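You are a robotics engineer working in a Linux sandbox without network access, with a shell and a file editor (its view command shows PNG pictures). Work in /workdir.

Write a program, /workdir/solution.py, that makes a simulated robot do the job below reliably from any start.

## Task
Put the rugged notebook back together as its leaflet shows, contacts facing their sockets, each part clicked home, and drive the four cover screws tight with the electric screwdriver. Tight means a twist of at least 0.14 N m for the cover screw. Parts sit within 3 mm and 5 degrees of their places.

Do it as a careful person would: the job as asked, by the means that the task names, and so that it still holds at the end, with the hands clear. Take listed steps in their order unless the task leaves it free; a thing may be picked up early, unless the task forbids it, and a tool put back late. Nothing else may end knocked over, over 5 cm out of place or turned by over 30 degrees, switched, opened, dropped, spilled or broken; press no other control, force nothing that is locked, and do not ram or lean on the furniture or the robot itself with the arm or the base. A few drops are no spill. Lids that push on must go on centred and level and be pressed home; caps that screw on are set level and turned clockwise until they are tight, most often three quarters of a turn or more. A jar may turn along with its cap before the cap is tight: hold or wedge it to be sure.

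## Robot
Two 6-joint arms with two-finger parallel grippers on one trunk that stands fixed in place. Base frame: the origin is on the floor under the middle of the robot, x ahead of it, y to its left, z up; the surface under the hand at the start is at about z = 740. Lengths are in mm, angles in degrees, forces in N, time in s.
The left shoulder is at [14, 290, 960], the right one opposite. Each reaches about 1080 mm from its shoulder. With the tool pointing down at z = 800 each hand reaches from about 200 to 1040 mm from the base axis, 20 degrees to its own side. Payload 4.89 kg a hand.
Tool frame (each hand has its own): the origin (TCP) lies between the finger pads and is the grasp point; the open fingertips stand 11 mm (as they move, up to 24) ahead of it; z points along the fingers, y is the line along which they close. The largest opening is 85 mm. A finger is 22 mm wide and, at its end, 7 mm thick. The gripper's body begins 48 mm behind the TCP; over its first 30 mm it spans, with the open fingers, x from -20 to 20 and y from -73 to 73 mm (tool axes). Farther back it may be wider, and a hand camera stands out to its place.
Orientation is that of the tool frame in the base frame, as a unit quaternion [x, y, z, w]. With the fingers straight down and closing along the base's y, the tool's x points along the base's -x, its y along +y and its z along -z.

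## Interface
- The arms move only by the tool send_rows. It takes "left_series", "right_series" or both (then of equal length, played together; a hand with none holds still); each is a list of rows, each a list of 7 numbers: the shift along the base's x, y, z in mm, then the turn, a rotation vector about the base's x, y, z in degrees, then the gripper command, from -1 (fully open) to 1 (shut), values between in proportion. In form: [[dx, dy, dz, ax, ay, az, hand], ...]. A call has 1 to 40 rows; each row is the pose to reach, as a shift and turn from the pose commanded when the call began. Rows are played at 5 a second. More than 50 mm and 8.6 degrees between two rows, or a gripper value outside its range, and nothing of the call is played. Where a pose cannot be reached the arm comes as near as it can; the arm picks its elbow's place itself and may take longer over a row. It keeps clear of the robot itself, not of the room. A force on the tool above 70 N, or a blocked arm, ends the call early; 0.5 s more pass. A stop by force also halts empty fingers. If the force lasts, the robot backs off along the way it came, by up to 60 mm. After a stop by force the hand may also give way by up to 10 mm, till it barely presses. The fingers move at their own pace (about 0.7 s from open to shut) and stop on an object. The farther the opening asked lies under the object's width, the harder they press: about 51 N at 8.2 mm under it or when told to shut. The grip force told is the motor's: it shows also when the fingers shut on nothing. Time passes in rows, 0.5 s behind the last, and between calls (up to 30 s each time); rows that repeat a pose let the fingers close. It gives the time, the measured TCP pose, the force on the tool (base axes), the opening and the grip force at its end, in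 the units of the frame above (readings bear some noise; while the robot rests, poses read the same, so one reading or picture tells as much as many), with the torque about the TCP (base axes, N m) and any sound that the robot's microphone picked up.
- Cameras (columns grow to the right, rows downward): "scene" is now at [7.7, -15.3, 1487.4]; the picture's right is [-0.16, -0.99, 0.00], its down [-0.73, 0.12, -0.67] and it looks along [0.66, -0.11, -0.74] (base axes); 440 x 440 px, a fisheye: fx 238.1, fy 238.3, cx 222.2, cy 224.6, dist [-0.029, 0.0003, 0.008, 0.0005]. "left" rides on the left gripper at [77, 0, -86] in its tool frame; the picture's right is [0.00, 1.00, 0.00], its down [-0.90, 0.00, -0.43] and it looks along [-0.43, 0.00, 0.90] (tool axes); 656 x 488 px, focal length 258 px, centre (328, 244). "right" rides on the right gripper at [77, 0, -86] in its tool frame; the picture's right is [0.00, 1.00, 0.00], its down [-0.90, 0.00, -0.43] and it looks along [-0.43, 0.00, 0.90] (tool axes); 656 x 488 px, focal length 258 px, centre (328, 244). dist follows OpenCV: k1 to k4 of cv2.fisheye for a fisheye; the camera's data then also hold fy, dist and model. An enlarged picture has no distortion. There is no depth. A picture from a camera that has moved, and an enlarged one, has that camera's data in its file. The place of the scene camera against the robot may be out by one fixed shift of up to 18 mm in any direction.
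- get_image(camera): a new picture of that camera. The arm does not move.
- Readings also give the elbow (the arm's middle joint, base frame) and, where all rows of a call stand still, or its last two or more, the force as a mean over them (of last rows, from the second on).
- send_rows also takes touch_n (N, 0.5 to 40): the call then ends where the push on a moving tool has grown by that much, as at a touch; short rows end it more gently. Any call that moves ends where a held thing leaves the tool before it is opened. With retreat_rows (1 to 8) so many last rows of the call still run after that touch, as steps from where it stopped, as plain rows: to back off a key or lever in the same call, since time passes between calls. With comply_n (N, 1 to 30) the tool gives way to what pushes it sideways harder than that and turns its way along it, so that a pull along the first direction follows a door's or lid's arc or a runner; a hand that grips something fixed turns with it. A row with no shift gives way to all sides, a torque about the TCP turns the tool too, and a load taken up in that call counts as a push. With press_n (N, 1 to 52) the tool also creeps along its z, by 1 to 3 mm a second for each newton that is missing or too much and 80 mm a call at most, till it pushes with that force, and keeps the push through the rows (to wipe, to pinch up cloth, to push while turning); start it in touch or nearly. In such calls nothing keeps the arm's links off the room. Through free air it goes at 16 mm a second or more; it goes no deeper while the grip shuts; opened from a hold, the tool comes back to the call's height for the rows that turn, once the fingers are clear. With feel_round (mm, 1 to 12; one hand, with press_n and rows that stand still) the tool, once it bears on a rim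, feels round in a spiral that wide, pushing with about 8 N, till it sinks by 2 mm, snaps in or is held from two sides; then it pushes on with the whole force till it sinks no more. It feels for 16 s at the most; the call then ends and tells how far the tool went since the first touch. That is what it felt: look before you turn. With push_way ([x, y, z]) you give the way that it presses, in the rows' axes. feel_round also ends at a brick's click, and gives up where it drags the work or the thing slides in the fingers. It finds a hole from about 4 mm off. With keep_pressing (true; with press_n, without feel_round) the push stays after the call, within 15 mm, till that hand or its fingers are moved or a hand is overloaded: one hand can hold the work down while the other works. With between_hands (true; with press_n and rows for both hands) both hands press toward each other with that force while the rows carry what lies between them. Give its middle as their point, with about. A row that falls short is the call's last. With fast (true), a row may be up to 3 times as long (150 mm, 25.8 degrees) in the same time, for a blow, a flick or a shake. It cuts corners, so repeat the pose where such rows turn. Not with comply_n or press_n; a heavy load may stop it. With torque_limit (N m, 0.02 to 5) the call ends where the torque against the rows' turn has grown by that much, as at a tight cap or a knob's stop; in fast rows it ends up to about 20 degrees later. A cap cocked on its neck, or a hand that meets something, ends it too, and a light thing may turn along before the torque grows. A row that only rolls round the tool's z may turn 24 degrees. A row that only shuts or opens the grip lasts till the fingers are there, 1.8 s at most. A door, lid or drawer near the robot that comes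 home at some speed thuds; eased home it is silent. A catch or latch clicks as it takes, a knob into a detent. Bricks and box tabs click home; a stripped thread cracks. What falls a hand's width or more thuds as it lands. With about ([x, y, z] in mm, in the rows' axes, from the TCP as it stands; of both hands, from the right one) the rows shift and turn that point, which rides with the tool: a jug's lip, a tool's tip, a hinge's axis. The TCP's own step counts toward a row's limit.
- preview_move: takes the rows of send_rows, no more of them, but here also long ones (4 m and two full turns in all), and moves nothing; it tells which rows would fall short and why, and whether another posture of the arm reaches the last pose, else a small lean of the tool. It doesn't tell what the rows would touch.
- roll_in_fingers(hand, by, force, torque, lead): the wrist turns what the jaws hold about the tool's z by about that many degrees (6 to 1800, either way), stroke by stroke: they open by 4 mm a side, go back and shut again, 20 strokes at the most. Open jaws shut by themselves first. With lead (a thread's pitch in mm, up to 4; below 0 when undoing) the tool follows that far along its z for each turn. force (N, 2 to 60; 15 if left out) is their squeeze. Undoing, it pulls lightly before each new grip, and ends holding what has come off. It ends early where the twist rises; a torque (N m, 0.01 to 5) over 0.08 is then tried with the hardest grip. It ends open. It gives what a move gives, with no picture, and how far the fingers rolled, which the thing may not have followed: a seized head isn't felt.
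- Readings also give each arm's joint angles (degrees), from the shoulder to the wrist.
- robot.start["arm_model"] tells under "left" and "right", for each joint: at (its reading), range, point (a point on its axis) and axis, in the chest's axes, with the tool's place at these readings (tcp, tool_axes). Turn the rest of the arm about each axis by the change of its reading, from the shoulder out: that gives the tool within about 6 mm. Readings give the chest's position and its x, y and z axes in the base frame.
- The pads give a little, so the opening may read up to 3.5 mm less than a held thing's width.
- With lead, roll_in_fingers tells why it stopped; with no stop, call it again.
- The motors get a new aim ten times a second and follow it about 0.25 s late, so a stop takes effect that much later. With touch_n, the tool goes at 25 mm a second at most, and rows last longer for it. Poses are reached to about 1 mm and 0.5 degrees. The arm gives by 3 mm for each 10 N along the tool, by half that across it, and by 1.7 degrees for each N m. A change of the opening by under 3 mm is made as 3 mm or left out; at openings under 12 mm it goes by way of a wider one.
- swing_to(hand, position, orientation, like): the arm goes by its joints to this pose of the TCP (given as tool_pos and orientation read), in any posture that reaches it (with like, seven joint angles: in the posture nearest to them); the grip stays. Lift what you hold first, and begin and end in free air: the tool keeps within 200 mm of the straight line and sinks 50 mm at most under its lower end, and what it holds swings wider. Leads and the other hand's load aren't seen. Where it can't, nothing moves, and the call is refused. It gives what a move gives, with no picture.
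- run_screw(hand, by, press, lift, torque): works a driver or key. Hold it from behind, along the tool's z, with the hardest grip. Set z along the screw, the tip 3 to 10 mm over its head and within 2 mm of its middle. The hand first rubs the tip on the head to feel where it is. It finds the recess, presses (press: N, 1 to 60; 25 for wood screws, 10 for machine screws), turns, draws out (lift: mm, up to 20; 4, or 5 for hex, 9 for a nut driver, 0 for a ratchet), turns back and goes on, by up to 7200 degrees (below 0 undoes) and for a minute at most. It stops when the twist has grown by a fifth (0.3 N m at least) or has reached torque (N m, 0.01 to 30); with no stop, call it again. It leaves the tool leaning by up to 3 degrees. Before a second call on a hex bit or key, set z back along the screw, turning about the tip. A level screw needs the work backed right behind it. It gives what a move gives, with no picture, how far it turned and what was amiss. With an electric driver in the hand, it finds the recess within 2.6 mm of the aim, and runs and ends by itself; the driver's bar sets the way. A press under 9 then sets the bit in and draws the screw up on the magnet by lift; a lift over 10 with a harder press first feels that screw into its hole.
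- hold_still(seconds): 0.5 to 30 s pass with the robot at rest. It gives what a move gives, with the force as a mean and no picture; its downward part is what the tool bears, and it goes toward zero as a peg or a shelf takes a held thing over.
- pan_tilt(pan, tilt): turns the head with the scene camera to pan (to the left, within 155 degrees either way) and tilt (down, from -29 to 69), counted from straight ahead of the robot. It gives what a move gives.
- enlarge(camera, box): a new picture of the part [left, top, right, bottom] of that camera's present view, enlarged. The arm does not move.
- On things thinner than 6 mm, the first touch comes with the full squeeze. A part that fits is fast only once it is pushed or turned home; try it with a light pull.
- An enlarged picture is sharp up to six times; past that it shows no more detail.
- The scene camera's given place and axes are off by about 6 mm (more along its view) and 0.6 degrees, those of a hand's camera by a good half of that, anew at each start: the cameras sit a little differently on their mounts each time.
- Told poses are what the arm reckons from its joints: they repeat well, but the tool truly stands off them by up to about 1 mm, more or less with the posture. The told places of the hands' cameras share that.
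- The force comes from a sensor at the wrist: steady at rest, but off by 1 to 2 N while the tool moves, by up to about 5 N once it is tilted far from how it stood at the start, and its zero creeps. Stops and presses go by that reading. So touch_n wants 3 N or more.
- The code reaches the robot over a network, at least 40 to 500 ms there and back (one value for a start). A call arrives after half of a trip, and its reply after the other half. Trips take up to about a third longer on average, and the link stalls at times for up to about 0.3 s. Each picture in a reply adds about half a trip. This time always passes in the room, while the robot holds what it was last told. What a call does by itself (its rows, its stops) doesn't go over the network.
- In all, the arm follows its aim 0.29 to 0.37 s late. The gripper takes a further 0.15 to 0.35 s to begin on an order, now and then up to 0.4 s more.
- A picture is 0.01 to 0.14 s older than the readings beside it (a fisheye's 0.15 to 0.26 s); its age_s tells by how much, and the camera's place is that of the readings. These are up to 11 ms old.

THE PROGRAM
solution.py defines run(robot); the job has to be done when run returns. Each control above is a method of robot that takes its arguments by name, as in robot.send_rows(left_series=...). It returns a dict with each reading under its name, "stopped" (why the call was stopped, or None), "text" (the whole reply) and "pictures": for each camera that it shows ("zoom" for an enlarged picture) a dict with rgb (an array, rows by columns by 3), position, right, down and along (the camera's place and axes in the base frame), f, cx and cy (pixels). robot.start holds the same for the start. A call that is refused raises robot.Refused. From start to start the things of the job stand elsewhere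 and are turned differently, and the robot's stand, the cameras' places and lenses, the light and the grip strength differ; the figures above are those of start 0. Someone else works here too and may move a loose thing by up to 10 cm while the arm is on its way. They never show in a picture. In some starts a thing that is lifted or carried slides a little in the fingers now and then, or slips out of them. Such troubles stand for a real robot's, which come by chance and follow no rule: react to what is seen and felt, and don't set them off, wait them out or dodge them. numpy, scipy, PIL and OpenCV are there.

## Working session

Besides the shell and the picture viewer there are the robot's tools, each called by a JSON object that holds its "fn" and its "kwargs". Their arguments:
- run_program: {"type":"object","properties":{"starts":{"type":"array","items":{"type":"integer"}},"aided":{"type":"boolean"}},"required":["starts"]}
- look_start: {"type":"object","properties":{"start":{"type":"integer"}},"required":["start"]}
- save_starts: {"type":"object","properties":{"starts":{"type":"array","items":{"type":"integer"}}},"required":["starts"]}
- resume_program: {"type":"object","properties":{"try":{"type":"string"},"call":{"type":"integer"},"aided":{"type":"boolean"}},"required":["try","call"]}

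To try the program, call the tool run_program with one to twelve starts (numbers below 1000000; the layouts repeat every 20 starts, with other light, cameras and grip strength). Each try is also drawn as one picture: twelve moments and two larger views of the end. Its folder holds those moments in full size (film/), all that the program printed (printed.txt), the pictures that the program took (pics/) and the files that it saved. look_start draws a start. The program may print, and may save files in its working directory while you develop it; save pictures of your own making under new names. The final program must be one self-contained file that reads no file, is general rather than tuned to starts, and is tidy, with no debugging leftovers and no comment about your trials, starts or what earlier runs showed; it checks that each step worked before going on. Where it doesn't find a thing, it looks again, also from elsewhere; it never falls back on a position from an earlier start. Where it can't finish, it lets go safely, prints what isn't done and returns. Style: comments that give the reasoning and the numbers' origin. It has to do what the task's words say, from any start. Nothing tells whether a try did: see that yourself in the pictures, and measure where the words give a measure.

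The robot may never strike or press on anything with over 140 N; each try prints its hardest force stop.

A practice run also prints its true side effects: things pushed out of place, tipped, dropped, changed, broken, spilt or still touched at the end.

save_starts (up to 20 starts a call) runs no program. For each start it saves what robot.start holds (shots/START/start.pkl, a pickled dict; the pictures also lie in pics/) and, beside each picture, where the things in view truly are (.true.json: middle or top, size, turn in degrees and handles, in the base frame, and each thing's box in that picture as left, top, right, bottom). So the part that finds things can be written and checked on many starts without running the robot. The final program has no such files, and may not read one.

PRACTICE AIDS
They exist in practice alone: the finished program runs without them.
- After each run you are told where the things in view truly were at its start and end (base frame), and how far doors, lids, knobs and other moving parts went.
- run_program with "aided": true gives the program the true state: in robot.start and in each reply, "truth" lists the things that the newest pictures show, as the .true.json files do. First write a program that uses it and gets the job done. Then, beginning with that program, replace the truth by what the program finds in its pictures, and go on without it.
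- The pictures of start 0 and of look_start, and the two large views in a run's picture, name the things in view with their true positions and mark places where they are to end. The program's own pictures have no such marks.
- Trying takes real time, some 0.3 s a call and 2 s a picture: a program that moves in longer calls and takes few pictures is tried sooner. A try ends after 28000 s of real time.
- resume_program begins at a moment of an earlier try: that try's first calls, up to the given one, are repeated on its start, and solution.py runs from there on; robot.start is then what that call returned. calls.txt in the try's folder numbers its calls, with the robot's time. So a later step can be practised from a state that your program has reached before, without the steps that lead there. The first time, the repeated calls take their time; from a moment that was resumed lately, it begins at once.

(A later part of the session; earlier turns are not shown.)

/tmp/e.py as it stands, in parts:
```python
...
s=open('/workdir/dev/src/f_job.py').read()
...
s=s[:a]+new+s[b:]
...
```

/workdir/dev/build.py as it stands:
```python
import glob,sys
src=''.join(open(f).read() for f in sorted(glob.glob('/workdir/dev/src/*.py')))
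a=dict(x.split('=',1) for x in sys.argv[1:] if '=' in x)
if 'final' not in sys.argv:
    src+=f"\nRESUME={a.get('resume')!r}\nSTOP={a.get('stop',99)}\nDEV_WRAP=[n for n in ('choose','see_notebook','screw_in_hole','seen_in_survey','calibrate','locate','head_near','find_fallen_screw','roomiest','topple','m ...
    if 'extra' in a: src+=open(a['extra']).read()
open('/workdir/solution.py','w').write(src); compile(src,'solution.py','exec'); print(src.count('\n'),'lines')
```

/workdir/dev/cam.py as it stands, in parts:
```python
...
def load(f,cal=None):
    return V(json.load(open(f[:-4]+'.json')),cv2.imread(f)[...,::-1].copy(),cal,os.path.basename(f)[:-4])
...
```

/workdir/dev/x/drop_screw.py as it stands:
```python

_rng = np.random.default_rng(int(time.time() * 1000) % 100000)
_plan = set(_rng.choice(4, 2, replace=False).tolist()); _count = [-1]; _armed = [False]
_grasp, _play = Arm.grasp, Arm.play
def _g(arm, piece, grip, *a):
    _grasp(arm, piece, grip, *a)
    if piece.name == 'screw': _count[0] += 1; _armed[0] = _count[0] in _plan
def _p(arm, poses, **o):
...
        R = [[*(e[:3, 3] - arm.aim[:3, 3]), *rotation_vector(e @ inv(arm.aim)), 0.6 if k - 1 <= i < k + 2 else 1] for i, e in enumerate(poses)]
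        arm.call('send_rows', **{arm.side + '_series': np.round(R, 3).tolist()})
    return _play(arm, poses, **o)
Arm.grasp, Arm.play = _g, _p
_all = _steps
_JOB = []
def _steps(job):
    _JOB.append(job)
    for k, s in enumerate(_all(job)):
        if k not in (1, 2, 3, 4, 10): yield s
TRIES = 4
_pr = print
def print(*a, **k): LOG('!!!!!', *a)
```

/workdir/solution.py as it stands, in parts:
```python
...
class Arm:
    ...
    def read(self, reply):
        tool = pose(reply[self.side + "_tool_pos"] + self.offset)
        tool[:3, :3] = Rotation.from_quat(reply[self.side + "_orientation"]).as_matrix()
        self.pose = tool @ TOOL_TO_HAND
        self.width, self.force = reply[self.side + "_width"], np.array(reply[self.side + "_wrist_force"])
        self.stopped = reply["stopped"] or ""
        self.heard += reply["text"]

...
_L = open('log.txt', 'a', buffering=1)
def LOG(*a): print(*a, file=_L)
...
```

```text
truly, parts that move: way bar (green end pushed in: it drives in; red: o slides from -5 (shut) to 5 (open) mm: 5 at the start, 5 to 5 on the way, 5 at the end; electric cross screwdriver shaft turns from 0 (shut) to 360 (open) degrees: 0 at the start, 0 to 0 on the way, 0 at the end
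in print
    def print(*a, **k): LOG('!!!!!', *a)
                        ~~~^^^^^^^^^^^^^
  File "solution.py", line 1496, in LOG
    def LOG(*a): print(*a, file=_L)
                 ~~~~~^^^^^^^^^^^^^
  File "solution.py", line 1605, in print
    def print(*a, **k): LOG('!!!!!', *a)
                        ~~~^^^^^^^^^^^^^
  File "solution.py", line 1496, in LOG
    def LOG(*a): print(*a, file=_L)
                 ~~~~~^^^^^^^^^^^^^
  File "solution.py", line 1605, in print
    def print(*a, **k): LOG('!!!!!', *a)
                        ~~~^^^^^^^^^^^^^
  File "solution.py", line 1496, in LOG
    def LOG(*a): print(*a, file=_L)
                 ~~~~~^^^^^^^^^^^^^
  File "solution.py", line 1605, in print
    def print(*a, **k): LOG('!!!!!', *a)
                        ~~~^^^^^^^^^^^^^
  File "solution.py", line 1496, in LOG
    def LOG(*a): print(*a, file=_L)
                 ~~~~~^^^^^^^^^^^^^
  File "solution.py", line 1605, in print
    def print(*a, **k): LOG('!!!!!', *a)
                        ~~~^^^^^^^^^^^^^
  File "solution.py", line 1496, in LOG
    def LOG(*a): print(*a, file=_L)
                 ~~~~~^^^^^^^^^^^^^
  File "solution.py", line 1605, in print
    def print(*a, **k): LOG('!!!!!', *a)
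                        ~~~^^^^^^^^^^^^^
  File "solution.py", line 1496, in LOG
    def LOG(*a): print(*a, file=_L)
                 ~~~~~^^^^^^^^^^^^^
  File "solution.py", line 1605, in print
    def print(*a, **k): LOG('!!!!!', *a)
                        ~~~^^^^^^^^^^^^^
  File "solution.py", line 1496, in LOG
    def LOG(*a): print(*a, file=_L)
                 ~~~~~^^^^^^^^^^^^^
  File "solution.py", line 1605, in print
    def print(*a, **k): LOG('!!!!!', *a)
                        ~~~^^^^^^^^^^^^^
  File "solution.py", line 1496, in LOG
    def LOG(*a): print(*a, file=_L)
                 ~~~~~^^^^^^^^^^^^^
  File "solution.py", line 1605, in print
    def print(*a, **k): LOG('!!!!!', *a)
                        ~~~^^^^^^^^^^^^^
  File "solution.py", line 1496, in LOG
    def LOG(*a): print(*a, file=_L)
                 ~~~~~^^^^^^^^^^^^^
  File "solution.py", line 1605, in print
    def print(*a, **k): LOG('!!!!!', *a)
                        ~~~^^^^^^^^^^^^^
  File "solution.py", line 1496, in LOG
    def LOG(*a): print(*a, file=_L)
                 ~~~~~^^^^^^^^^^^^^
  File "solution.py", line 1605, in print
    def print(*a, **k): LOG('!!!!!', *a)
                        ~~~^^^^^^^^^^^^^
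RecursionError: maximum recursion depth exceeded

start 31: the program crashed; ended at 0 s after 0 calls; force stops 0; side effects: none; picture: runs/046_start31/film.png
truly, at the start (base frame, mm): short memory module middle [716.0, 63.0, 756.0], turned -93.0 degrees; tabbed hard disk middle [682.0, 297.0, 749.0], turned -85.0 degrees; flat battery pack middle [430.0, 268.0, 748.0], turned -82.0 degrees; modular optical drive middle [555.0, 272.0, 771.0], turned -175.0 degrees; vented base cover middle [518.0, -396.0, 747.0], turned -92.0 degrees; cover screw middle [695.0, -209.0, 752.0], turned -75.0 degrees; cover screw middle [702.0, -238.0, 752.0], turned -75.0 degrees; cover screw middle [710.0, -267.0, 752.0], turned -75.0 degrees; cover screw middle [718.0, -296.0, 752.0], turned -75.0 degrees; foam rib middle [716.0, 63.0, 747.0], turned -93.0 degrees; rugged notebook middle [540.0, -70.0, 765.0], turned -90.0 degrees; electric cross screwdriver middle [734.0, -78.0, 899.0], turned -87.0 degrees; blue screw stand middle [706.0, -252.0, 745.0], turned -75.0 degrees; way bar (green end pushed in: it drives in; red: o middle [729.0, -78.0, 848.0], slid to 5.0 (shut -5.0, open 5.0); electric cross screwdriver shaft middle [735.0, -78.0, 795.0], turned to 0.0 degrees (shut 0.0, open 360.0); tool block middle [735.0, -78.0, 775.0], turned -87.0 degrees
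truly, at the end (base frame, mm): short memory module middle [716.0, 63.0, 756.0], turned -93.0 degrees; tabbed hard disk middle [682.0, 297.0, 749.0], turned -85.0 degrees; flat battery pack middle [430.0, 268.0, 748.0], turned -82.0 degrees; modular optical drive middle [555.0, 272.0, 771.0], turned -175.0 degrees; vented base cover middle [518.0, -396.0, 747.0], turned -92.0 degrees; cover screw middle [695.0, -209.0, 752.0], turned -75.0 degrees; cover screw middle [702.0, -238.0, 752.0], turned -75.0 degrees; cover screw middle [710.0, -267.0, 752.0], turned -75.0 degrees; cover screw middle [718.0, -296.0, 752.0], turned -75.0 degrees; foam rib middle [716.0, 63.0, 747.0], turned -93.0 degrees; rugged notebook middle [540.0, -70.0, 765.0], turned -90.0 degrees; electric cross screwdriver middle [734.0, -78.0, 899.0], turned -87.0 degrees; blue screw stand middle [706.0, -252.0, 745.0], turned -75.0 degrees; way bar (green end pushed in: it drives in; red: o middle [729.0, -78.0, 848.0], slid to 5.0 (shut -5.0, open 5.0); electric cross screwdriver shaft middle [735.0, -78.0, 795.0], turned to 0.0 degrees (shut 0.0, open 360.0); tool block middle [735.0, -78.0, 775.0], turned -87.0 degrees
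truly, parts that move: way bar (green end pushed in: it drives in; red: o slides from -5 (shut) to 5 (open) mm: 5 at the start, 5 to 5 on the way, 5 at the end; electric cross screwdriver shaft turns from 0 (shut) to 360 (open) degrees: 0 at the start, 0 to 0 on the way, 0 at the end
in print
    def print(*a, **k): LOG('!!!!!', *a)
                        ~~~^^^^^^^^^^^^^
  File "solution.py", line 1496, in LOG
    def LOG(*a): print(*a, file=_L)
                 ~~~~~^^^^^^^^^^^^^
  File "solution.py", line 1605, in print
    def print(*a, **k): LOG('!!!!!', *a)
                        ~~~^^^^^^^^^^^^^
  File "solution.py", line 1496, in LOG
    def LOG(*a): print(*a, file=_L)
                 ~~~~~^^^^^^^^^^^^^
  File "solution.py", line 1605, in print
    def print(*a, **k): LOG('!!!!!', *a)
                        ~~~^^^^^^^^^^^^^
  File "solution.py", line 1496, in LOG
    def LOG(*a): print(*a, file=_L)
                 ~~~~~^^^^^^^^^^^^^
  File "solution.py", line 1605, in print
    def print(*a, **k): LOG('!!!!!', *a)
                        ~~~^^^^^^^^^^^^^
  File "solution.py", line 1496, in LOG
    def LOG(*a): print(*a, file=_L)
                 ~~~~~^^^^^^^^^^^^^
  File "solution.py", line 1605, in print
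    def print(*a, **k): LOG('!!!!!', *a)
                        ~~~^^^^^^^^^^^^^
  File "solution.py", line 1496, in LOG
    def LOG(*a): print(*a, file=_L)
                 ~~~~~^^^^^^^^^^^^^
  File "solution.py", line 1605, in print
    def print(*a, **k): LOG('!!!!!', *a)
                        ~~~^^^^^^^^^^^^^
  File "solution.py", line 1496, in LOG
    def LOG(*a): print(*a, file=_L)
                 ~~~~~^^^^^^^^^^^^^
  File "solution.py", line 1605, in print
    def print(*a, **k): LOG('!!!!!', *a)
                        ~~~^^^^^^^^^^^^^
  File "solution.py", line 1496, in LOG
    def LOG(*a): print(*a, file=_L)
                 ~~~~~^^^^^^^^^^^^^
  File "solution.py", line 1605, in print
    def print(*a, **k): LOG('!!!!!', *a)
                        ~~~^^^^^^^^^^^^^
  File "solution.py", line 1496, in LOG
    def LOG(*a): print(*a, file=_L)
                 ~~~~~^^^^^^^^^^^^^
  File "solution.py", line 1605, in print
    def print(*a, **k): LOG('!!!!!', *a)
                        ~~~^^^^^^^^^^^^^
  File "solution.py", line 1496, in LOG
    def LOG(*a): print(*a, file=_L)
                 ~~~~~^^^^^^^^^^^^^
  File "solution.py", line 1605, in print
    def print(*a, **k): LOG('!!!!!', *a)
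                        ~~~^^^^^^^^^^^^^
  File "solution.py", line 1496, in LOG
    def LOG(*a): print(*a, file=_L)
                 ~~~~~^^^^^^^^^^^^^
  File "solution.py", line 1605, in print
    def print(*a, **k): LOG('!!!!!', *a)
                        ~~~^^^^^^^^^^^^^
RecursionError: maximum recursion depth exceeded

start 32: the program crashed; ended at 0 s after 0 calls; force stops 0; side effects: none; picture: runs/046_start32/film.png
truly, at the start (base frame, mm): short memory module middle [832.0, 208.0, 756.0], turned -97.0 degrees; tabbed hard disk middle [845.0, 306.0, 749.0], turned -92.0 degrees; flat battery pack middle [587.0, 380.0, 748.0], turned -93.0 degrees; modular optical drive middle [703.0, 271.0, 771.0], turned -176.0 degrees; vented base cover middle [656.0, -325.0, 747.0], turned -82.0 degrees; cover screw middle [938.0, -290.0, 752.0], turned -95.0 degrees; foam block middle [703.0, 274.0, 749.0], turned -86.0 degrees; cooler fan middle [640.0, 505.0, 748.0], turned -90.0 degrees; foam rib middle [832.0, 208.0, 747.0], turned -97.0 degrees; boot stick middle [570.0, 560.0, 767.0], turned -90.0 degrees; heat sink middle [780.0, 505.0, 760.0], turned -90.0 degrees; stick holder middle [570.0, 560.0, 747.0], turned -90.0 degrees; rugged notebook middle [690.0, -20.0, 765.0], turned -90.0 degrees; thumb nut middle [650.0, 600.0, 755.0], turned -90.0 degrees; electric cross screwdriver middle [909.0, -97.0, 899.0], turned -97.0 degrees
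truly, at the end (base frame, mm): short memory module middle [832.0, 208.0, 756.0], turned -97.0 degrees; tabbed hard disk middle [845.0, 306.0, 749.0], turned -92.0 degrees; flat battery pack middle [587.0, 380.0, 748.0], turned -93.0 degrees; modular optical drive middle [703.0, 271.0, 771.0], turned -176.0 degrees; vented base cover middle [656.0, -325.0, 747.0], turned -82.0 degrees; cover screw middle [938.0, -290.0, 752.0], turned -95.0 degrees; foam block middle [703.0, 274.0, 749.0], turned -86.0 degrees; cooler fan middle [640.0, 505.0, 748.0], turned -90.0 degrees; foam rib middle [832.0, 208.0, 747.0], turned -97.0 degrees; boot stick middle [570.0, 560.0, 767.0], turned -90.0 degrees; heat sink middle [780.0, 505.0, 760.0], turned -90.0 degrees; stick holder middle [570.0, 560.0, 747.0], turned -90.0 degrees; rugged notebook middle [690.0, -20.0, 765.0], turned -90.0 degrees; thumb nut middle [650.0, 600.0, 755.0], turned -90.0 degrees; electric cross screwdriver middle [909.0, -97.0, 899.0], turned -97.0 degrees
in print
    def print(*a, **k): LOG('!!!!!', *a)
                        ~~~^^^^^^^^^^^^^
  File "solution.py", line 1496, in LOG
    def LOG(*a): print(*a, file=_L)
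                 ~~~~~^^^^^^^^^^^^^
  File "solution.py", line 1605, in print
    def print(*a, **k): LOG('!!!!!', *a)
                        ~~~^^^^^^^^^^^^^
  File "solution.py", line 1496, in LOG
    def LOG(*a): print(*a, file=_L)
                 ~~~~~^^^^^^^^^^^^^
  File "solution.py", line 1605, in print
    def print(*a, **k): LOG('!!!!!', *a)
                        ~~~^^^^^^^^^^^^^
  File "solution.py", line 1496, in LOG
    def LOG(*a): print(*a, file=_L)
                 ~~~~~^^^^^^^^^^^^^
  File "solution.py", line 1605, in print
    def print(*a, **k): LOG('!!!!!', *a)
                        ~~~^^^^^^^^^^^^^
  File "solution.py", line 1496, in LOG
    def LOG(*a): print(*a, file=_L)
                 ~~~~~^^^^^^^^^^^^^
  File "solution.py", line 1605, in print
    def print(*a, **k): LOG('!!!!!', *a)
                        ~~~^^^^^^^^^^^^^
  File "solution.py", line 1496, in LOG
    def LOG(*a): print(*a, file=_L)
                 ~~~~~^^^^^^^^^^^^^
  File "solution.py", line 1605, in print
    def print(*a, **k): LOG('!!!!!', *a)
                        ~~~^^^^^^^^^^^^^
  File "solution.py", line 1496, in LOG
    def LOG(*a): print(*a, file=_L)
                 ~~~~~^^^^^^^^^^^^^
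  File "solution.py", line 1605, in print
    def print(*a, **k): LOG('!!!!!', *a)
                        ~~~^^^^^^^^^^^^^
  File "solution.py", line 1496, in LOG
    def LOG(*a): print(*a, file=_L)
                 ~~~~~^^^^^^^^^^^^^
  File "solution.py", line 1605, in print
    def print(*a, **k): LOG('!!!!!', *a)
                        ~~~^^^^^^^^^^^^^
  File "solution.py", line 1496, in LOG
    def LOG(*a): print(*a, file=_L)
                 ~~~~~^^^^^^^^^^^^^
  File "solution.py", line 1605, in print
    def print(*a, **k): LOG('!!!!!', *a)
                        ~~~^^^^^^^^^^^^^
  File "solution.py", line 1496, in LOG
    def LOG(*a): print(*a, file=_L)
                 ~~~~~^^^^^^^^^^^^^
  File "solution.py", line 1605, in print
    def print(*a, **k): LOG('!!!!!', *a)
                        ~~~^^^^^^^^^^^^^
  File "solution.py", line 1496, in LOG
    def LOG(*a): print(*a, file=_L)
                 ~~~~~^^^^^^^^^^^^^
  File "solution.py", line 1605, in print
    def print(*a, **k): LOG('!!!!!', *a)
                        ~~~^^^^^^^^^^^^^
RecursionError: maximum recursion depth exceeded

start 37: the program crashed; ended at 0 s after 0 calls; force stops 0; side effects: none; picture: runs/046_start37/film.png
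truly, at the start (base frame, mm): short memory module middle [773.0, 136.0, 756.0], turned -102.0 degrees; tabbed hard disk middle [762.0, 331.0, 749.0], turned -95.0 degrees; flat battery pack middle [460.0, 241.0, 748.0], turned -97.0 degrees; modular optical drive middle [616.0, 222.0, 771.0], turned 178.0 degrees; vented base cover middle [541.0, -387.0, 747.0], turned -88.0 degrees; foam rib middle [773.0, 136.0, 747.0], turned -102.0 degrees; leaflet middle [963.0, 191.0, 873.0], turned -91.0 degrees; heat sink middle [680.0, 455.0, 760.0], turned -90.0 degrees; rugged notebook middle [590.0, -70.0, 765.0], turned -90.0 degrees; blue screw stand middle [705.0, -327.0, 745.0], turned -77.0 degrees; yellow power lead middle [690.0, -655.0, 743.0]; electric cross screwdriver middle [798.0, -174.0, 899.0], turned -79.0 degrees; cooler fan middle [540.0, 455.0, 748.0], turned -90.0 degrees; yellow power plug middle [795.0, -595.0, 745.0], turned -90.0 degrees; way bar (green end pushed in: it drives in; red: o middle [794.0, -175.0, 848.0], slid to 5.0 (shut -5.0, open 5.0); long memory module middle [680.0, 546.0, 765.0], turned -90.0 degrees
truly, at the end (base frame, mm): short memory module middle [773.0, 136.0, 756.0], turned -102.0 degrees; tabbed hard disk middle [762.0, 331.0, 749.0], turned -95.0 degrees; flat battery pack middle [460.0, 241.0, 748.0], turned -97.0 degrees; modular optical drive middle [616.0, 222.0, 771.0], turned 178.0 degrees; vented base cover middle [541.0, -387.0, 747.0], turned -88.0 degrees; foam rib middle [773.0, 136.0, 747.0], turned -102.0 degrees; leaflet middle [963.0, 191.0, 873.0], turned -91.0 degrees; heat sink middle [680.0, 455.0, 760.0], turned -90.0 degrees; rugged notebook middle [590.0, -70.0, 765.0], turned -90.0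 degrees; blue screw stand middle [705.0, -327.0, 745.0], turned -77.0 degrees; yellow power lead middle [690.0, -655.0, 743.0]; electric cross screwdriver middle [798.0, -174.0, 899.0], turned -79.0 degrees; cooler fan middle [540.0, 455.0, 748.0], turned -90.0 degrees; yellow power plug middle [795.0, -595.0, 745.0], turned -90.0 degrees; way bar (green end pushed in: it drives in; red: o middle [794.0, -175.0, 848.0], slid to 5.0 (shut -5.0, open 5.0); long memory module middle [680.0, 546.0, 765.0], turned -90.0 degrees
truly, parts that move: way bar (green end pushed in: it drives in; red: o slides from -5 (shut) to 5 (open) mm: 5 at the start, 5 to 5 on the way, 5 at the end
in print
    def print(*a, **k): LOG('!!!!!', *a)
                        ~~~^^^^^^^^^^^^^
  File "solution.py", line 1496, in LOG
    def LOG(*a): print(*a, file=_L)
                 ~~~~~^^^^^^^^^^^^^
  File "solution.py", line 1605, in print
    def print(*a, **k): LOG('!!!!!', *a)
                        ~~~^^^^^^^^^^^^^
  File "solution.py", line 1496, in LOG
    def LOG(*a): print(*a, file=_L)
                 ~~~~~^^^^^^^^^^^^^
  File "solution.py", line 1605, in print
    def print(*a, **k): LOG('!!!!!', *a)
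                        ~~~^^^^^^^^^^^^^
  File "solution.py", line 1496, in LOG
    def LOG(*a): print(*a, file=_L)
                 ~~~~~^^^^^^^^^^^^^
  File "solution.py", line 1605, in print
    def print(*a, **k): LOG('!!!!!', *a)
                        ~~~^^^^^^^^^^^^^
  File "solution.py", line 1496, in LOG
    def LOG(*a): print(*a, file=_L)
                 ~~~~~^^^^^^^^^^^^^
  File "solution.py", line 1605, in print
    def print(*a, **k): LOG('!!!!!', *a)
                        ~~~^^^^^^^^^^^^^
  File "solution.py", line 1496, in LOG
    def LOG(*a): print(*a, file=_L)
                 ~~~~~^^^^^^^^^^^^^
  File "solution.py", line 1605, in print
    def print(*a, **k): LOG('!!!!!', *a)
                        ~~~^^^^^^^^^^^^^
  File "solution.py", line 1496, in LOG
    def LOG(*a): print(*a, file=_L)
                 ~~~~~^^^^^^^^^^^^^
  File "solution.py", line 1605, in print
    def print(*a, **k): LOG('!!!!!', *a)
                        ~~~^^^^^^^^^^^^^
  File "solution.py", line 1496, in LOG
    def LOG(*a): print(*a, file=_L)
                 ~~~~~^^^^^^^^^^^^^
  File "solution.py", line 1605, in print
    def print(*a, **k): LOG('!!!!!', *a)
                        ~~~^^^^^^^^^^^^^
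  File "solution.py", line 1496, in LOG
    def LOG(*a): print(*a, file=_L)
                 ~~~~~^^^^^^^^^^^^^
  File "solution.py", line 1605, in print
    def print(*a, **k): LOG('!!!!!', *a)
                        ~~~^^^^^^^^^^^^^
  File "solution.py", line 1496, in LOG
    def LOG(*a): print(*a, file=_L)
                 ~~~~~^^^^^^^^^^^^^
  File "solution.py", line 1605, in print
    def print(*a, **k): LOG('!!!!!', *a)
                        ~~~^^^^^^^^^^^^^
  File "solution.py", line 1496, in LOG
    def LOG(*a): print(*a, file=_L)
                 ~~~~~^^^^^^^^^^^^^
  File "solution.py", line 1605, in print
    def print(*a, **k): LOG('!!!!!', *a)
                        ~~~^^^^^^^^^^^^^
RecursionError: maximum recursion depth exceeded

start 29: the program crashed; ended at 0 s after 0 calls; force stops 0; side effects: none; picture: runs/046_start29/film.png
truly, at the start (base frame, mm): short memory module middle [638.0, 264.0, 756.0], turned -84.0 degrees; tabbed hard disk middle [655.0, 392.0, 749.0], turned 158.0 degrees; flat battery pack middle [355.0, 248.0, 748.0], turned 77.0 degrees; modular optical drive middle [507.0, 296.0, 771.0], turned 179.0 degrees; vented base cover middle [461.0, -319.0, 747.0], turned -80.0 degrees; cover screw middle [656.0, -263.0, 752.0], turned -72.0 degrees; cover screw middle [665.0, -291.0, 752.0], turned -72.0 degrees; cover screw middle [674.0, -320.0, 752.0], turned -72.0 degrees; cover screw middle [683.0, -348.0, 752.0], turned -72.0 degrees; electric cross screwdriver middle [681.0, -140.0, 899.0], turned -60.0 degrees; way bar (green end pushed in: it drives in; red: o middle [677.0, -142.0, 848.0], slid to 5.0 (shut -5.0, open 5.0); leaflet middle [842.0, 172.0, 873.0], turned -86.0 degrees; blue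 screw stand middle [669.0, -305.0, 745.0], turned -72.0 degrees; electric cross screwdriver shaft middle [681.0, -139.0, 795.0], turned to 0.0 degrees (shut 0.0, open 360.0); foam rib middle [638.0, 264.0, 747.0], turned -84.0 degrees; tool block middle [682.0, -139.0, 775.0], turned -60.0 degrees
truly, at the end (base frame, mm): short memory module middle [638.0, 264.0, 756.0], turned -84.0 degrees; tabbed hard disk middle [655.0, 392.0, 749.0], turned 158.0 degrees; flat battery pack middle [355.0, 248.0, 748.0], turned 77.0 degrees; modular optical drive middle [507.0, 296.0, 771.0], turned 179.0 degrees; vented base cover middle [461.0, -319.0, 747.0], turned -80.0 degrees; cover screw middle [656.0, -263.0, 752.0], turned -72.0 degrees; cover screw middle [665.0, -291.0, 752.0], turned -72.0 degrees; cover screw middle [674.0, -320.0, 752.0], turned -72.0 degrees; cover screw middle [683.0, -348.0, 752.0], turned -72.0 degrees; electric cross screwdriver middle [681.0, -140.0, 899.0], turned -60.0 degrees; way bar (green end pushed in: it drives in; red: o middle [677.0, -142.0, 848.0], slid to 5.0 (shut -5.0, open 5.0); leaflet middle [842.0, 172.0, 873.0], turned -86.0 degrees; blue screw stand middle [669.0, -305.0, 745.0], turned -72.0 degrees; electric cross screwdriver shaft middle [681.0, -139.0, 795.0], turned to 0.0 degrees (shut 0.0, open 360.0); foam rib middle [638.0, 264.0, 747.0], turned -84.0 degrees; tool block middle [682.0, -139.0, 775.0], turned -60.0 degrees
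truly, parts that move: way bar (green end pushed in: it drives in; red: o slides from -5 (shut) to 5 (open) mm: 5 at the start, 5 to 5 on the way, 5 at the end; electric cross screwdriver shaft turns from 0 (shut) to 360 (open) degrees: 0 at the start, 0 to 0 on the way, 0 at the end
in print
    def print(*a, **k): LOG('!!!!!', *a)
                        ~~~^^^^^^^^^^^^^
  File "solution.py", line 1496, in LOG
    def LOG(*a): print(*a, file=_L)
                 ~~~~~^^^^^^^^^^^^^
  File "solution.py", line 1605, in print
    def print(*a, **k): LOG('!!!!!', *a)
                        ~~~^^^^^^^^^^^^^
  File "solution.py", line 1496, in LOG
    def LOG(*a): print(*a, file=_L)
                 ~~~~~^^^^^^^^^^^^^
  File "solution.py", line 1605, in print
    def print(*a, **k): LOG('!!!!!', *a)
                        ~~~^^^^^^^^^^^^^
  File "solution.py", line 1496, in LOG
    def LOG(*a): print(*a, file=_L)
                 ~~~~~^^^^^^^^^^^^^
  File "solution.py", line 1605, in print
    def print(*a, **k): LOG('!!!!!', *a)
                        ~~~^^^^^^^^^^^^^
  File "solution.py", line 1496, in LOG
    def LOG(*a): print(*a, file=_L)
                 ~~~~~^^^^^^^^^^^^^
  File "solution.py", line 1605, in print
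    def print(*a, **k): LOG('!!!!!', *a)
                        ~~~^^^^^^^^^^^^^
  File "solution.py", line 1496, in LOG
    def LOG(*a): print(*a, file=_L)
                 ~~~~~^^^^^^^^^^^^^
  File "solution.py", line 1605, in print
    def print(*a, **k): LOG('!!!!!', *a)
                        ~~~^^^^^^^^^^^^^
  File "solution.py", line 1496, in LOG
    def LOG(*a): print(*a, file=_L)
                 ~~~~~^^^^^^^^^^^^^
  File "solution.py", line 1605, in print
    def print(*a, **k): LOG('!!!!!', *a)
                        ~~~^^^^^^^^^^^^^
  File "solution.py", line 1496, in LOG
    def LOG(*a): print(*a, file=_L)
                 ~~~~~^^^^^^^^^^^^^
  File "solution.py", line 1605, in print
    def print(*a, **k): LOG('!!!!!', *a)
                        ~~~^^^^^^^^^^^^^
  File "solution.py", line 1496, in LOG
    def LOG(*a): print(*a, file=_L)
                 ~~~~~^^^^^^^^^^^^^
  File "solution.py", line 1605, in print
    def print(*a, **k): LOG('!!!!!', *a)
                        ~~~^^^^^^^^^^^^^
  File "solution.py", line 1496, in LOG
    def LOG(*a): print(*a, file=_L)
                 ~~~~~^^^^^^^^^^^^^
  File "solution.py", line 1605, in print
    def print(*a, **k): LOG('!!!!!', *a)
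                        ~~~^^^^^^^^^^^^^
  File "solution.py", line 1496, in LOG
    def LOG(*a): print(*a, file=_L)
                 ~~~~~^^^^^^^^^^^^^
  File "solution.py", line 1605, in print
    def print(*a, **k): LOG('!!!!!', *a)
                        ~~~^^^^^^^^^^^^^
RecursionError: maximum recursion depth exceeded

start 24: the program crashed; ended at 0 s after 0 calls; force stops 0; side effects: none; picture: runs/046_start24/film.png
truly, at the start (base frame, mm): short memory module middle [848.0, 222.0, 756.0], turned -73.0 degrees; tabbed hard disk middle [763.0, 394.0, 749.0], turned -176.0 degrees; flat battery pack middle [584.0, 313.0, 748.0], turned -95.0 degrees; modular optical drive middle [710.0, 252.0, 771.0], turned 178.0 degrees; vented base cover middle [653.0, -355.0, 747.0], turned -25.0 degrees; cover screw middle [880.0, -186.0, 752.0], turned -99.0 degrees; cover screw middle [875.0, -216.0, 752.0], turned -99.0 degrees; cover screw middle [871.0, -246.0, 752.0], turned -99.0 degrees; cover screw middle [866.0, -275.0, 752.0], turned -99.0 degrees; foam rib middle [848.0, 222.0, 747.0], turned -73.0 degrees; cooler fan middle [640.0, 505.0, 748.0], turned -90.0 degrees; heat sink middle [780.0, 505.0, 760.0], turned -90.0 degrees; boot stick middle [570.0, 560.0, 767.0], turned -90.0 degrees; stick holder middle [570.0, 560.0, 747.0], turned -90.0 degrees; rugged notebook middle [690.0, -20.0, 765.0], turned -90.0 degrees; thumb nut middle [650.0, 600.0, 755.0], turned -90.0 degrees
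truly, at the end (base frame, mm): short memory module middle [848.0, 222.0, 756.0], turned -73.0 degrees; tabbed hard disk middle [763.0, 394.0, 749.0], turned -176.0 degrees; flat battery pack middle [584.0, 313.0, 748.0], turned -95.0 degrees; modular optical drive middle [710.0, 252.0, 771.0], turned 178.0 degrees; vented base cover middle [653.0, -355.0, 747.0], turned -25.0 degrees; cover screw middle [880.0, -186.0, 752.0], turned -99.0 degrees; cover screw middle [875.0, -216.0, 752.0], turned -99.0 degrees; cover screw middle [871.0, -246.0, 752.0], turned -99.0 degrees; cover screw middle [866.0, -275.0, 752.0], turned -99.0 degrees; foam rib middle [848.0, 222.0, 747.0], turned -73.0 degrees; cooler fan middle [640.0, 505.0, 748.0], turned -90.0 degrees; heat sink middle [780.0, 505.0, 760.0], turned -90.0 degrees; boot stick middle [570.0, 560.0, 767.0], turned -90.0 degrees; stick holder middle [570.0, 560.0, 747.0], turned -90.0 degrees; rugged notebook middle [690.0, -20.0, 765.0], turned -90.0 degrees; thumb nut middle [650.0, 600.0, 755.0], turned -90.0 degrees
in print
    def print(*a, **k): LOG('!!!!!', *a)
                        ~~~^^^^^^^^^^^^^
  File "solution.py", line 1496, in LOG
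    def LOG(*a): print(*a, file=_L)
                 ~~~~~^^^^^^^^^^^^^
  File "solution.py", line 1605, in print
    def print(*a, **k): LOG('!!!!!', *a)
                        ~~~^^^^^^^^^^^^^
  File "solution.py", line 1496, in LOG
    def LOG(*a): print(*a, file=_L)
                 ~~~~~^^^^^^^^^^^^^
  File "solution.py", line 1605, in print
    def print(*a, **k): LOG('!!!!!', *a)
                        ~~~^^^^^^^^^^^^^
  File "solution.py", line 1496, in LOG
    def LOG(*a): print(*a, file=_L)
                 ~~~~~^^^^^^^^^^^^^
  File "solution.py", line 1605, in print
    def print(*a, **k): LOG('!!!!!', *a)
                        ~~~^^^^^^^^^^^^^
  File "solution.py", line 1496, in LOG
    def LOG(*a): print(*a, file=_L)
                 ~~~~~^^^^^^^^^^^^^
  File "solution.py", line 1605, in print
    def print(*a, **k): LOG('!!!!!', *a)
                        ~~~^^^^^^^^^^^^^
  File "solution.py", line 1496, in LOG
    def LOG(*a): print(*a, file=_L)
                 ~~~~~^^^^^^^^^^^^^
  File "solution.py", line 1605, in print
    def print(*a, **k): LOG('!!!!!', *a)
                        ~~~^^^^^^^^^^^^^
  File "solution.py", line 1496, in LOG
    def LOG(*a): print(*a, file=_L)
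                 ~~~~~^^^^^^^^^^^^^
  File "solution.py", line 1605, in print
    def print(*a, **k): LOG('!!!!!', *a)
                        ~~~^^^^^^^^^^^^^
  File "solution.py", line 1496, in LOG
    def LOG(*a): print(*a, file=_L)
                 ~~~~~^^^^^^^^^^^^^
  File "solution.py", line 1605, in print
    def print(*a, **k): LOG('!!!!!', *a)
                        ~~~^^^^^^^^^^^^^
  File "solution.py", line 1496, in LOG
    def LOG(*a): print(*a, file=_L)
                 ~~~~~^^^^^^^^^^^^^
  File "solution.py", line 1605, in print
    def print(*a, **k): LOG('!!!!!', *a)
                        ~~~^^^^^^^^^^^^^
  File "solution.py", line 1496, in LOG
    def LOG(*a): print(*a, file=_L)
                 ~~~~~^^^^^^^^^^^^^
  File "solution.py", line 1605, in print
    def print(*a, **k): LOG('!!!!!', *a)
                        ~~~^^^^^^^^^^^^^
  File "solution.py", line 1496, in LOG
    def LOG(*a): print(*a, file=_L)
                 ~~~~~^^^^^^^^^^^^^
  File "solution.py", line 1605, in print
    def print(*a, **k): LOG('!!!!!', *a)
                        ~~~^^^^^^^^^^^^^
RecursionError: maximum recursion depth exceeded
```

```bash
cd /workdir; python3 dev/screws.py 046
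```

```text
Traceback (most recent call last):
  File "/workdir/dev/screws.py", line 4, in <module>
    N=np.array([float(x) for x in N[0].split(' N ')[1].split()[:2]]+[740]); out=[]; seen=[]; n=''
                                  ~^^^
IndexError: list index out of range
```

```bash
cd /workdir; python3 - <<'EOF'
t=open('dev/x/drop_screw.py').read()
t=t.replace("_pr = print\ndef print(*a, **k): LOG('!!!!!', *a)\n","def print(*a, **k): _L.write(('' if k else '!!!!! ') + ' '.join(map(str, a)) + '\\n')\n")
open('dev/x/drop_screw.py','w').write(t)
open('dev/dry.py','w').write('''import os,pickle,sys
os.makedirs('/tmp/dry',exist_ok=True); os.chdir('/tmp/dry'); open('log.txt','w')
g={}; exec(compile(open('/workdir/solution.py').read(),'solution.py','exec'),g)
class R:
    start=pickle.load(open('/workdir/shots/0/start.pkl','rb'))
    class Refused(Exception): pass
    def __getattr__(s,n):
        def f(**k): raise s.Refused(n)
        return f
g['run'](R()); print(open('log.txt').read()[-300:])
''')
EOF
python3 dev/build.py extra=dev/x/drop_screw.py; python3 dev/dry.py
```

```text
1604 lines
!! Trouble in withdrawing: send_rows.
!!!!! Trouble in withdrawing: send_rows.
!!!!! Not done: finding the notebook and the screwdriver; fitting the base cover; setting screw 1 in its hole; setting screw 2 in its hole; setting screw 3 in its hole; setting screw 4 in its hole.
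END t 0 cpu 0.83891804
```

```bash
cd /workdir && ls dev dev/src dev/x && wc -l dev/src/*.py && ls runs | tail -5 && cat dev/x/drop_screw.py && python3 dev/dry.py
```

```text
dev:
__pycache__
ba.py
ba2.py
build.py
cal.pkl
cam.py
crop.py
drops.py
dry.py
dv.py
ed.py
landed.py
lay.py
lg.sh
lib.py
mont.py
obs.pkl
refine.py
rv.py
screws.py
sil.py
solution_039.py
src
src_031
src_033
st.py
sv.py
t_batt.py
t_cal.py
t_part.py
tail.py
x

dev/src:
a_geom.py
b_vision.py
c_models.py
d_arm.py
e_bench.py
f_job.py

dev/x:
drop_data.py
drop_part.py
drop_screw.py
   68 dev/src/a_geom.py
  323 dev/src/b_vision.py
  129 dev/src/c_models.py
  226 dev/src/d_arm.py
  262 dev/src/e_bench.py
  477 dev/src/f_job.py
 1485 total
046_start29
046_start30
046_start31
046_start32
046_start37

_rng = np.random.default_rng(int(time.time() * 1000) % 100000)
_plan = set(_rng.choice(4, 2, replace=False).tolist()); _count = [-1]; _armed = [False]
_grasp, _play = Arm.grasp, Arm.play
def _g(arm, piece, grip, *a):
    _grasp(arm, piece, grip, *a)
    if piece.name == 'screw': _count[0] += 1; _armed[0] = _count[0] in _plan
def _p(arm, poses, **o):
    if _armed[0] and arm.load and len(poses) >= 4 and not o and norm((poses[-1] - arm.aim)[:2, 3]) > 30 and min(norm((apply(_JOB[0].notebook.pose, (*h, 0)) - poses[-1][:3, 3])[:2]) for h in HOLES) < 20:
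        _armed[0] = False; k = len(poses) - int(_rng.integers(1, 4)); poses = poses + [poses[-1]] * 5; LOG('   INJECT drop at row', k)
        R = [[*(e[:3, 3] - arm.aim[:3, 3]), *rotation_vector(e @ inv(arm.aim)), 0.6 if k - 1 <= i < k + 2 else 1] for i, e in enumerate(poses)]
        arm.call('send_rows', **{arm.side + '_series': np.round(R, 3).tolist()})
    return _play(arm, poses, **o)
Arm.grasp, Arm.play = _g, _p
_all = _steps
_JOB = []
def _steps(job):
    _JOB.append(job)
    for k, s in enumerate(_all(job)):
        if k not in (1, 2, 3, 4, 10): yield s
TRIES = 4
def print(*a, **k): _L.write(('' if k else '!!!!! ') + ' '.join(map(str, a)) + '\n')
! Trouble in withdrawing: send_rows.
!!!!! Trouble in withdrawing: send_rows.
!!!!! Not done: finding the notebook and the screwdriver; fitting the base cover; setting screw 1 in its hole; setting screw 2 in its hole; setting screw 3 in its hole; setting screw 4 in its hole.
END t 0 cpu 0.594756225
```

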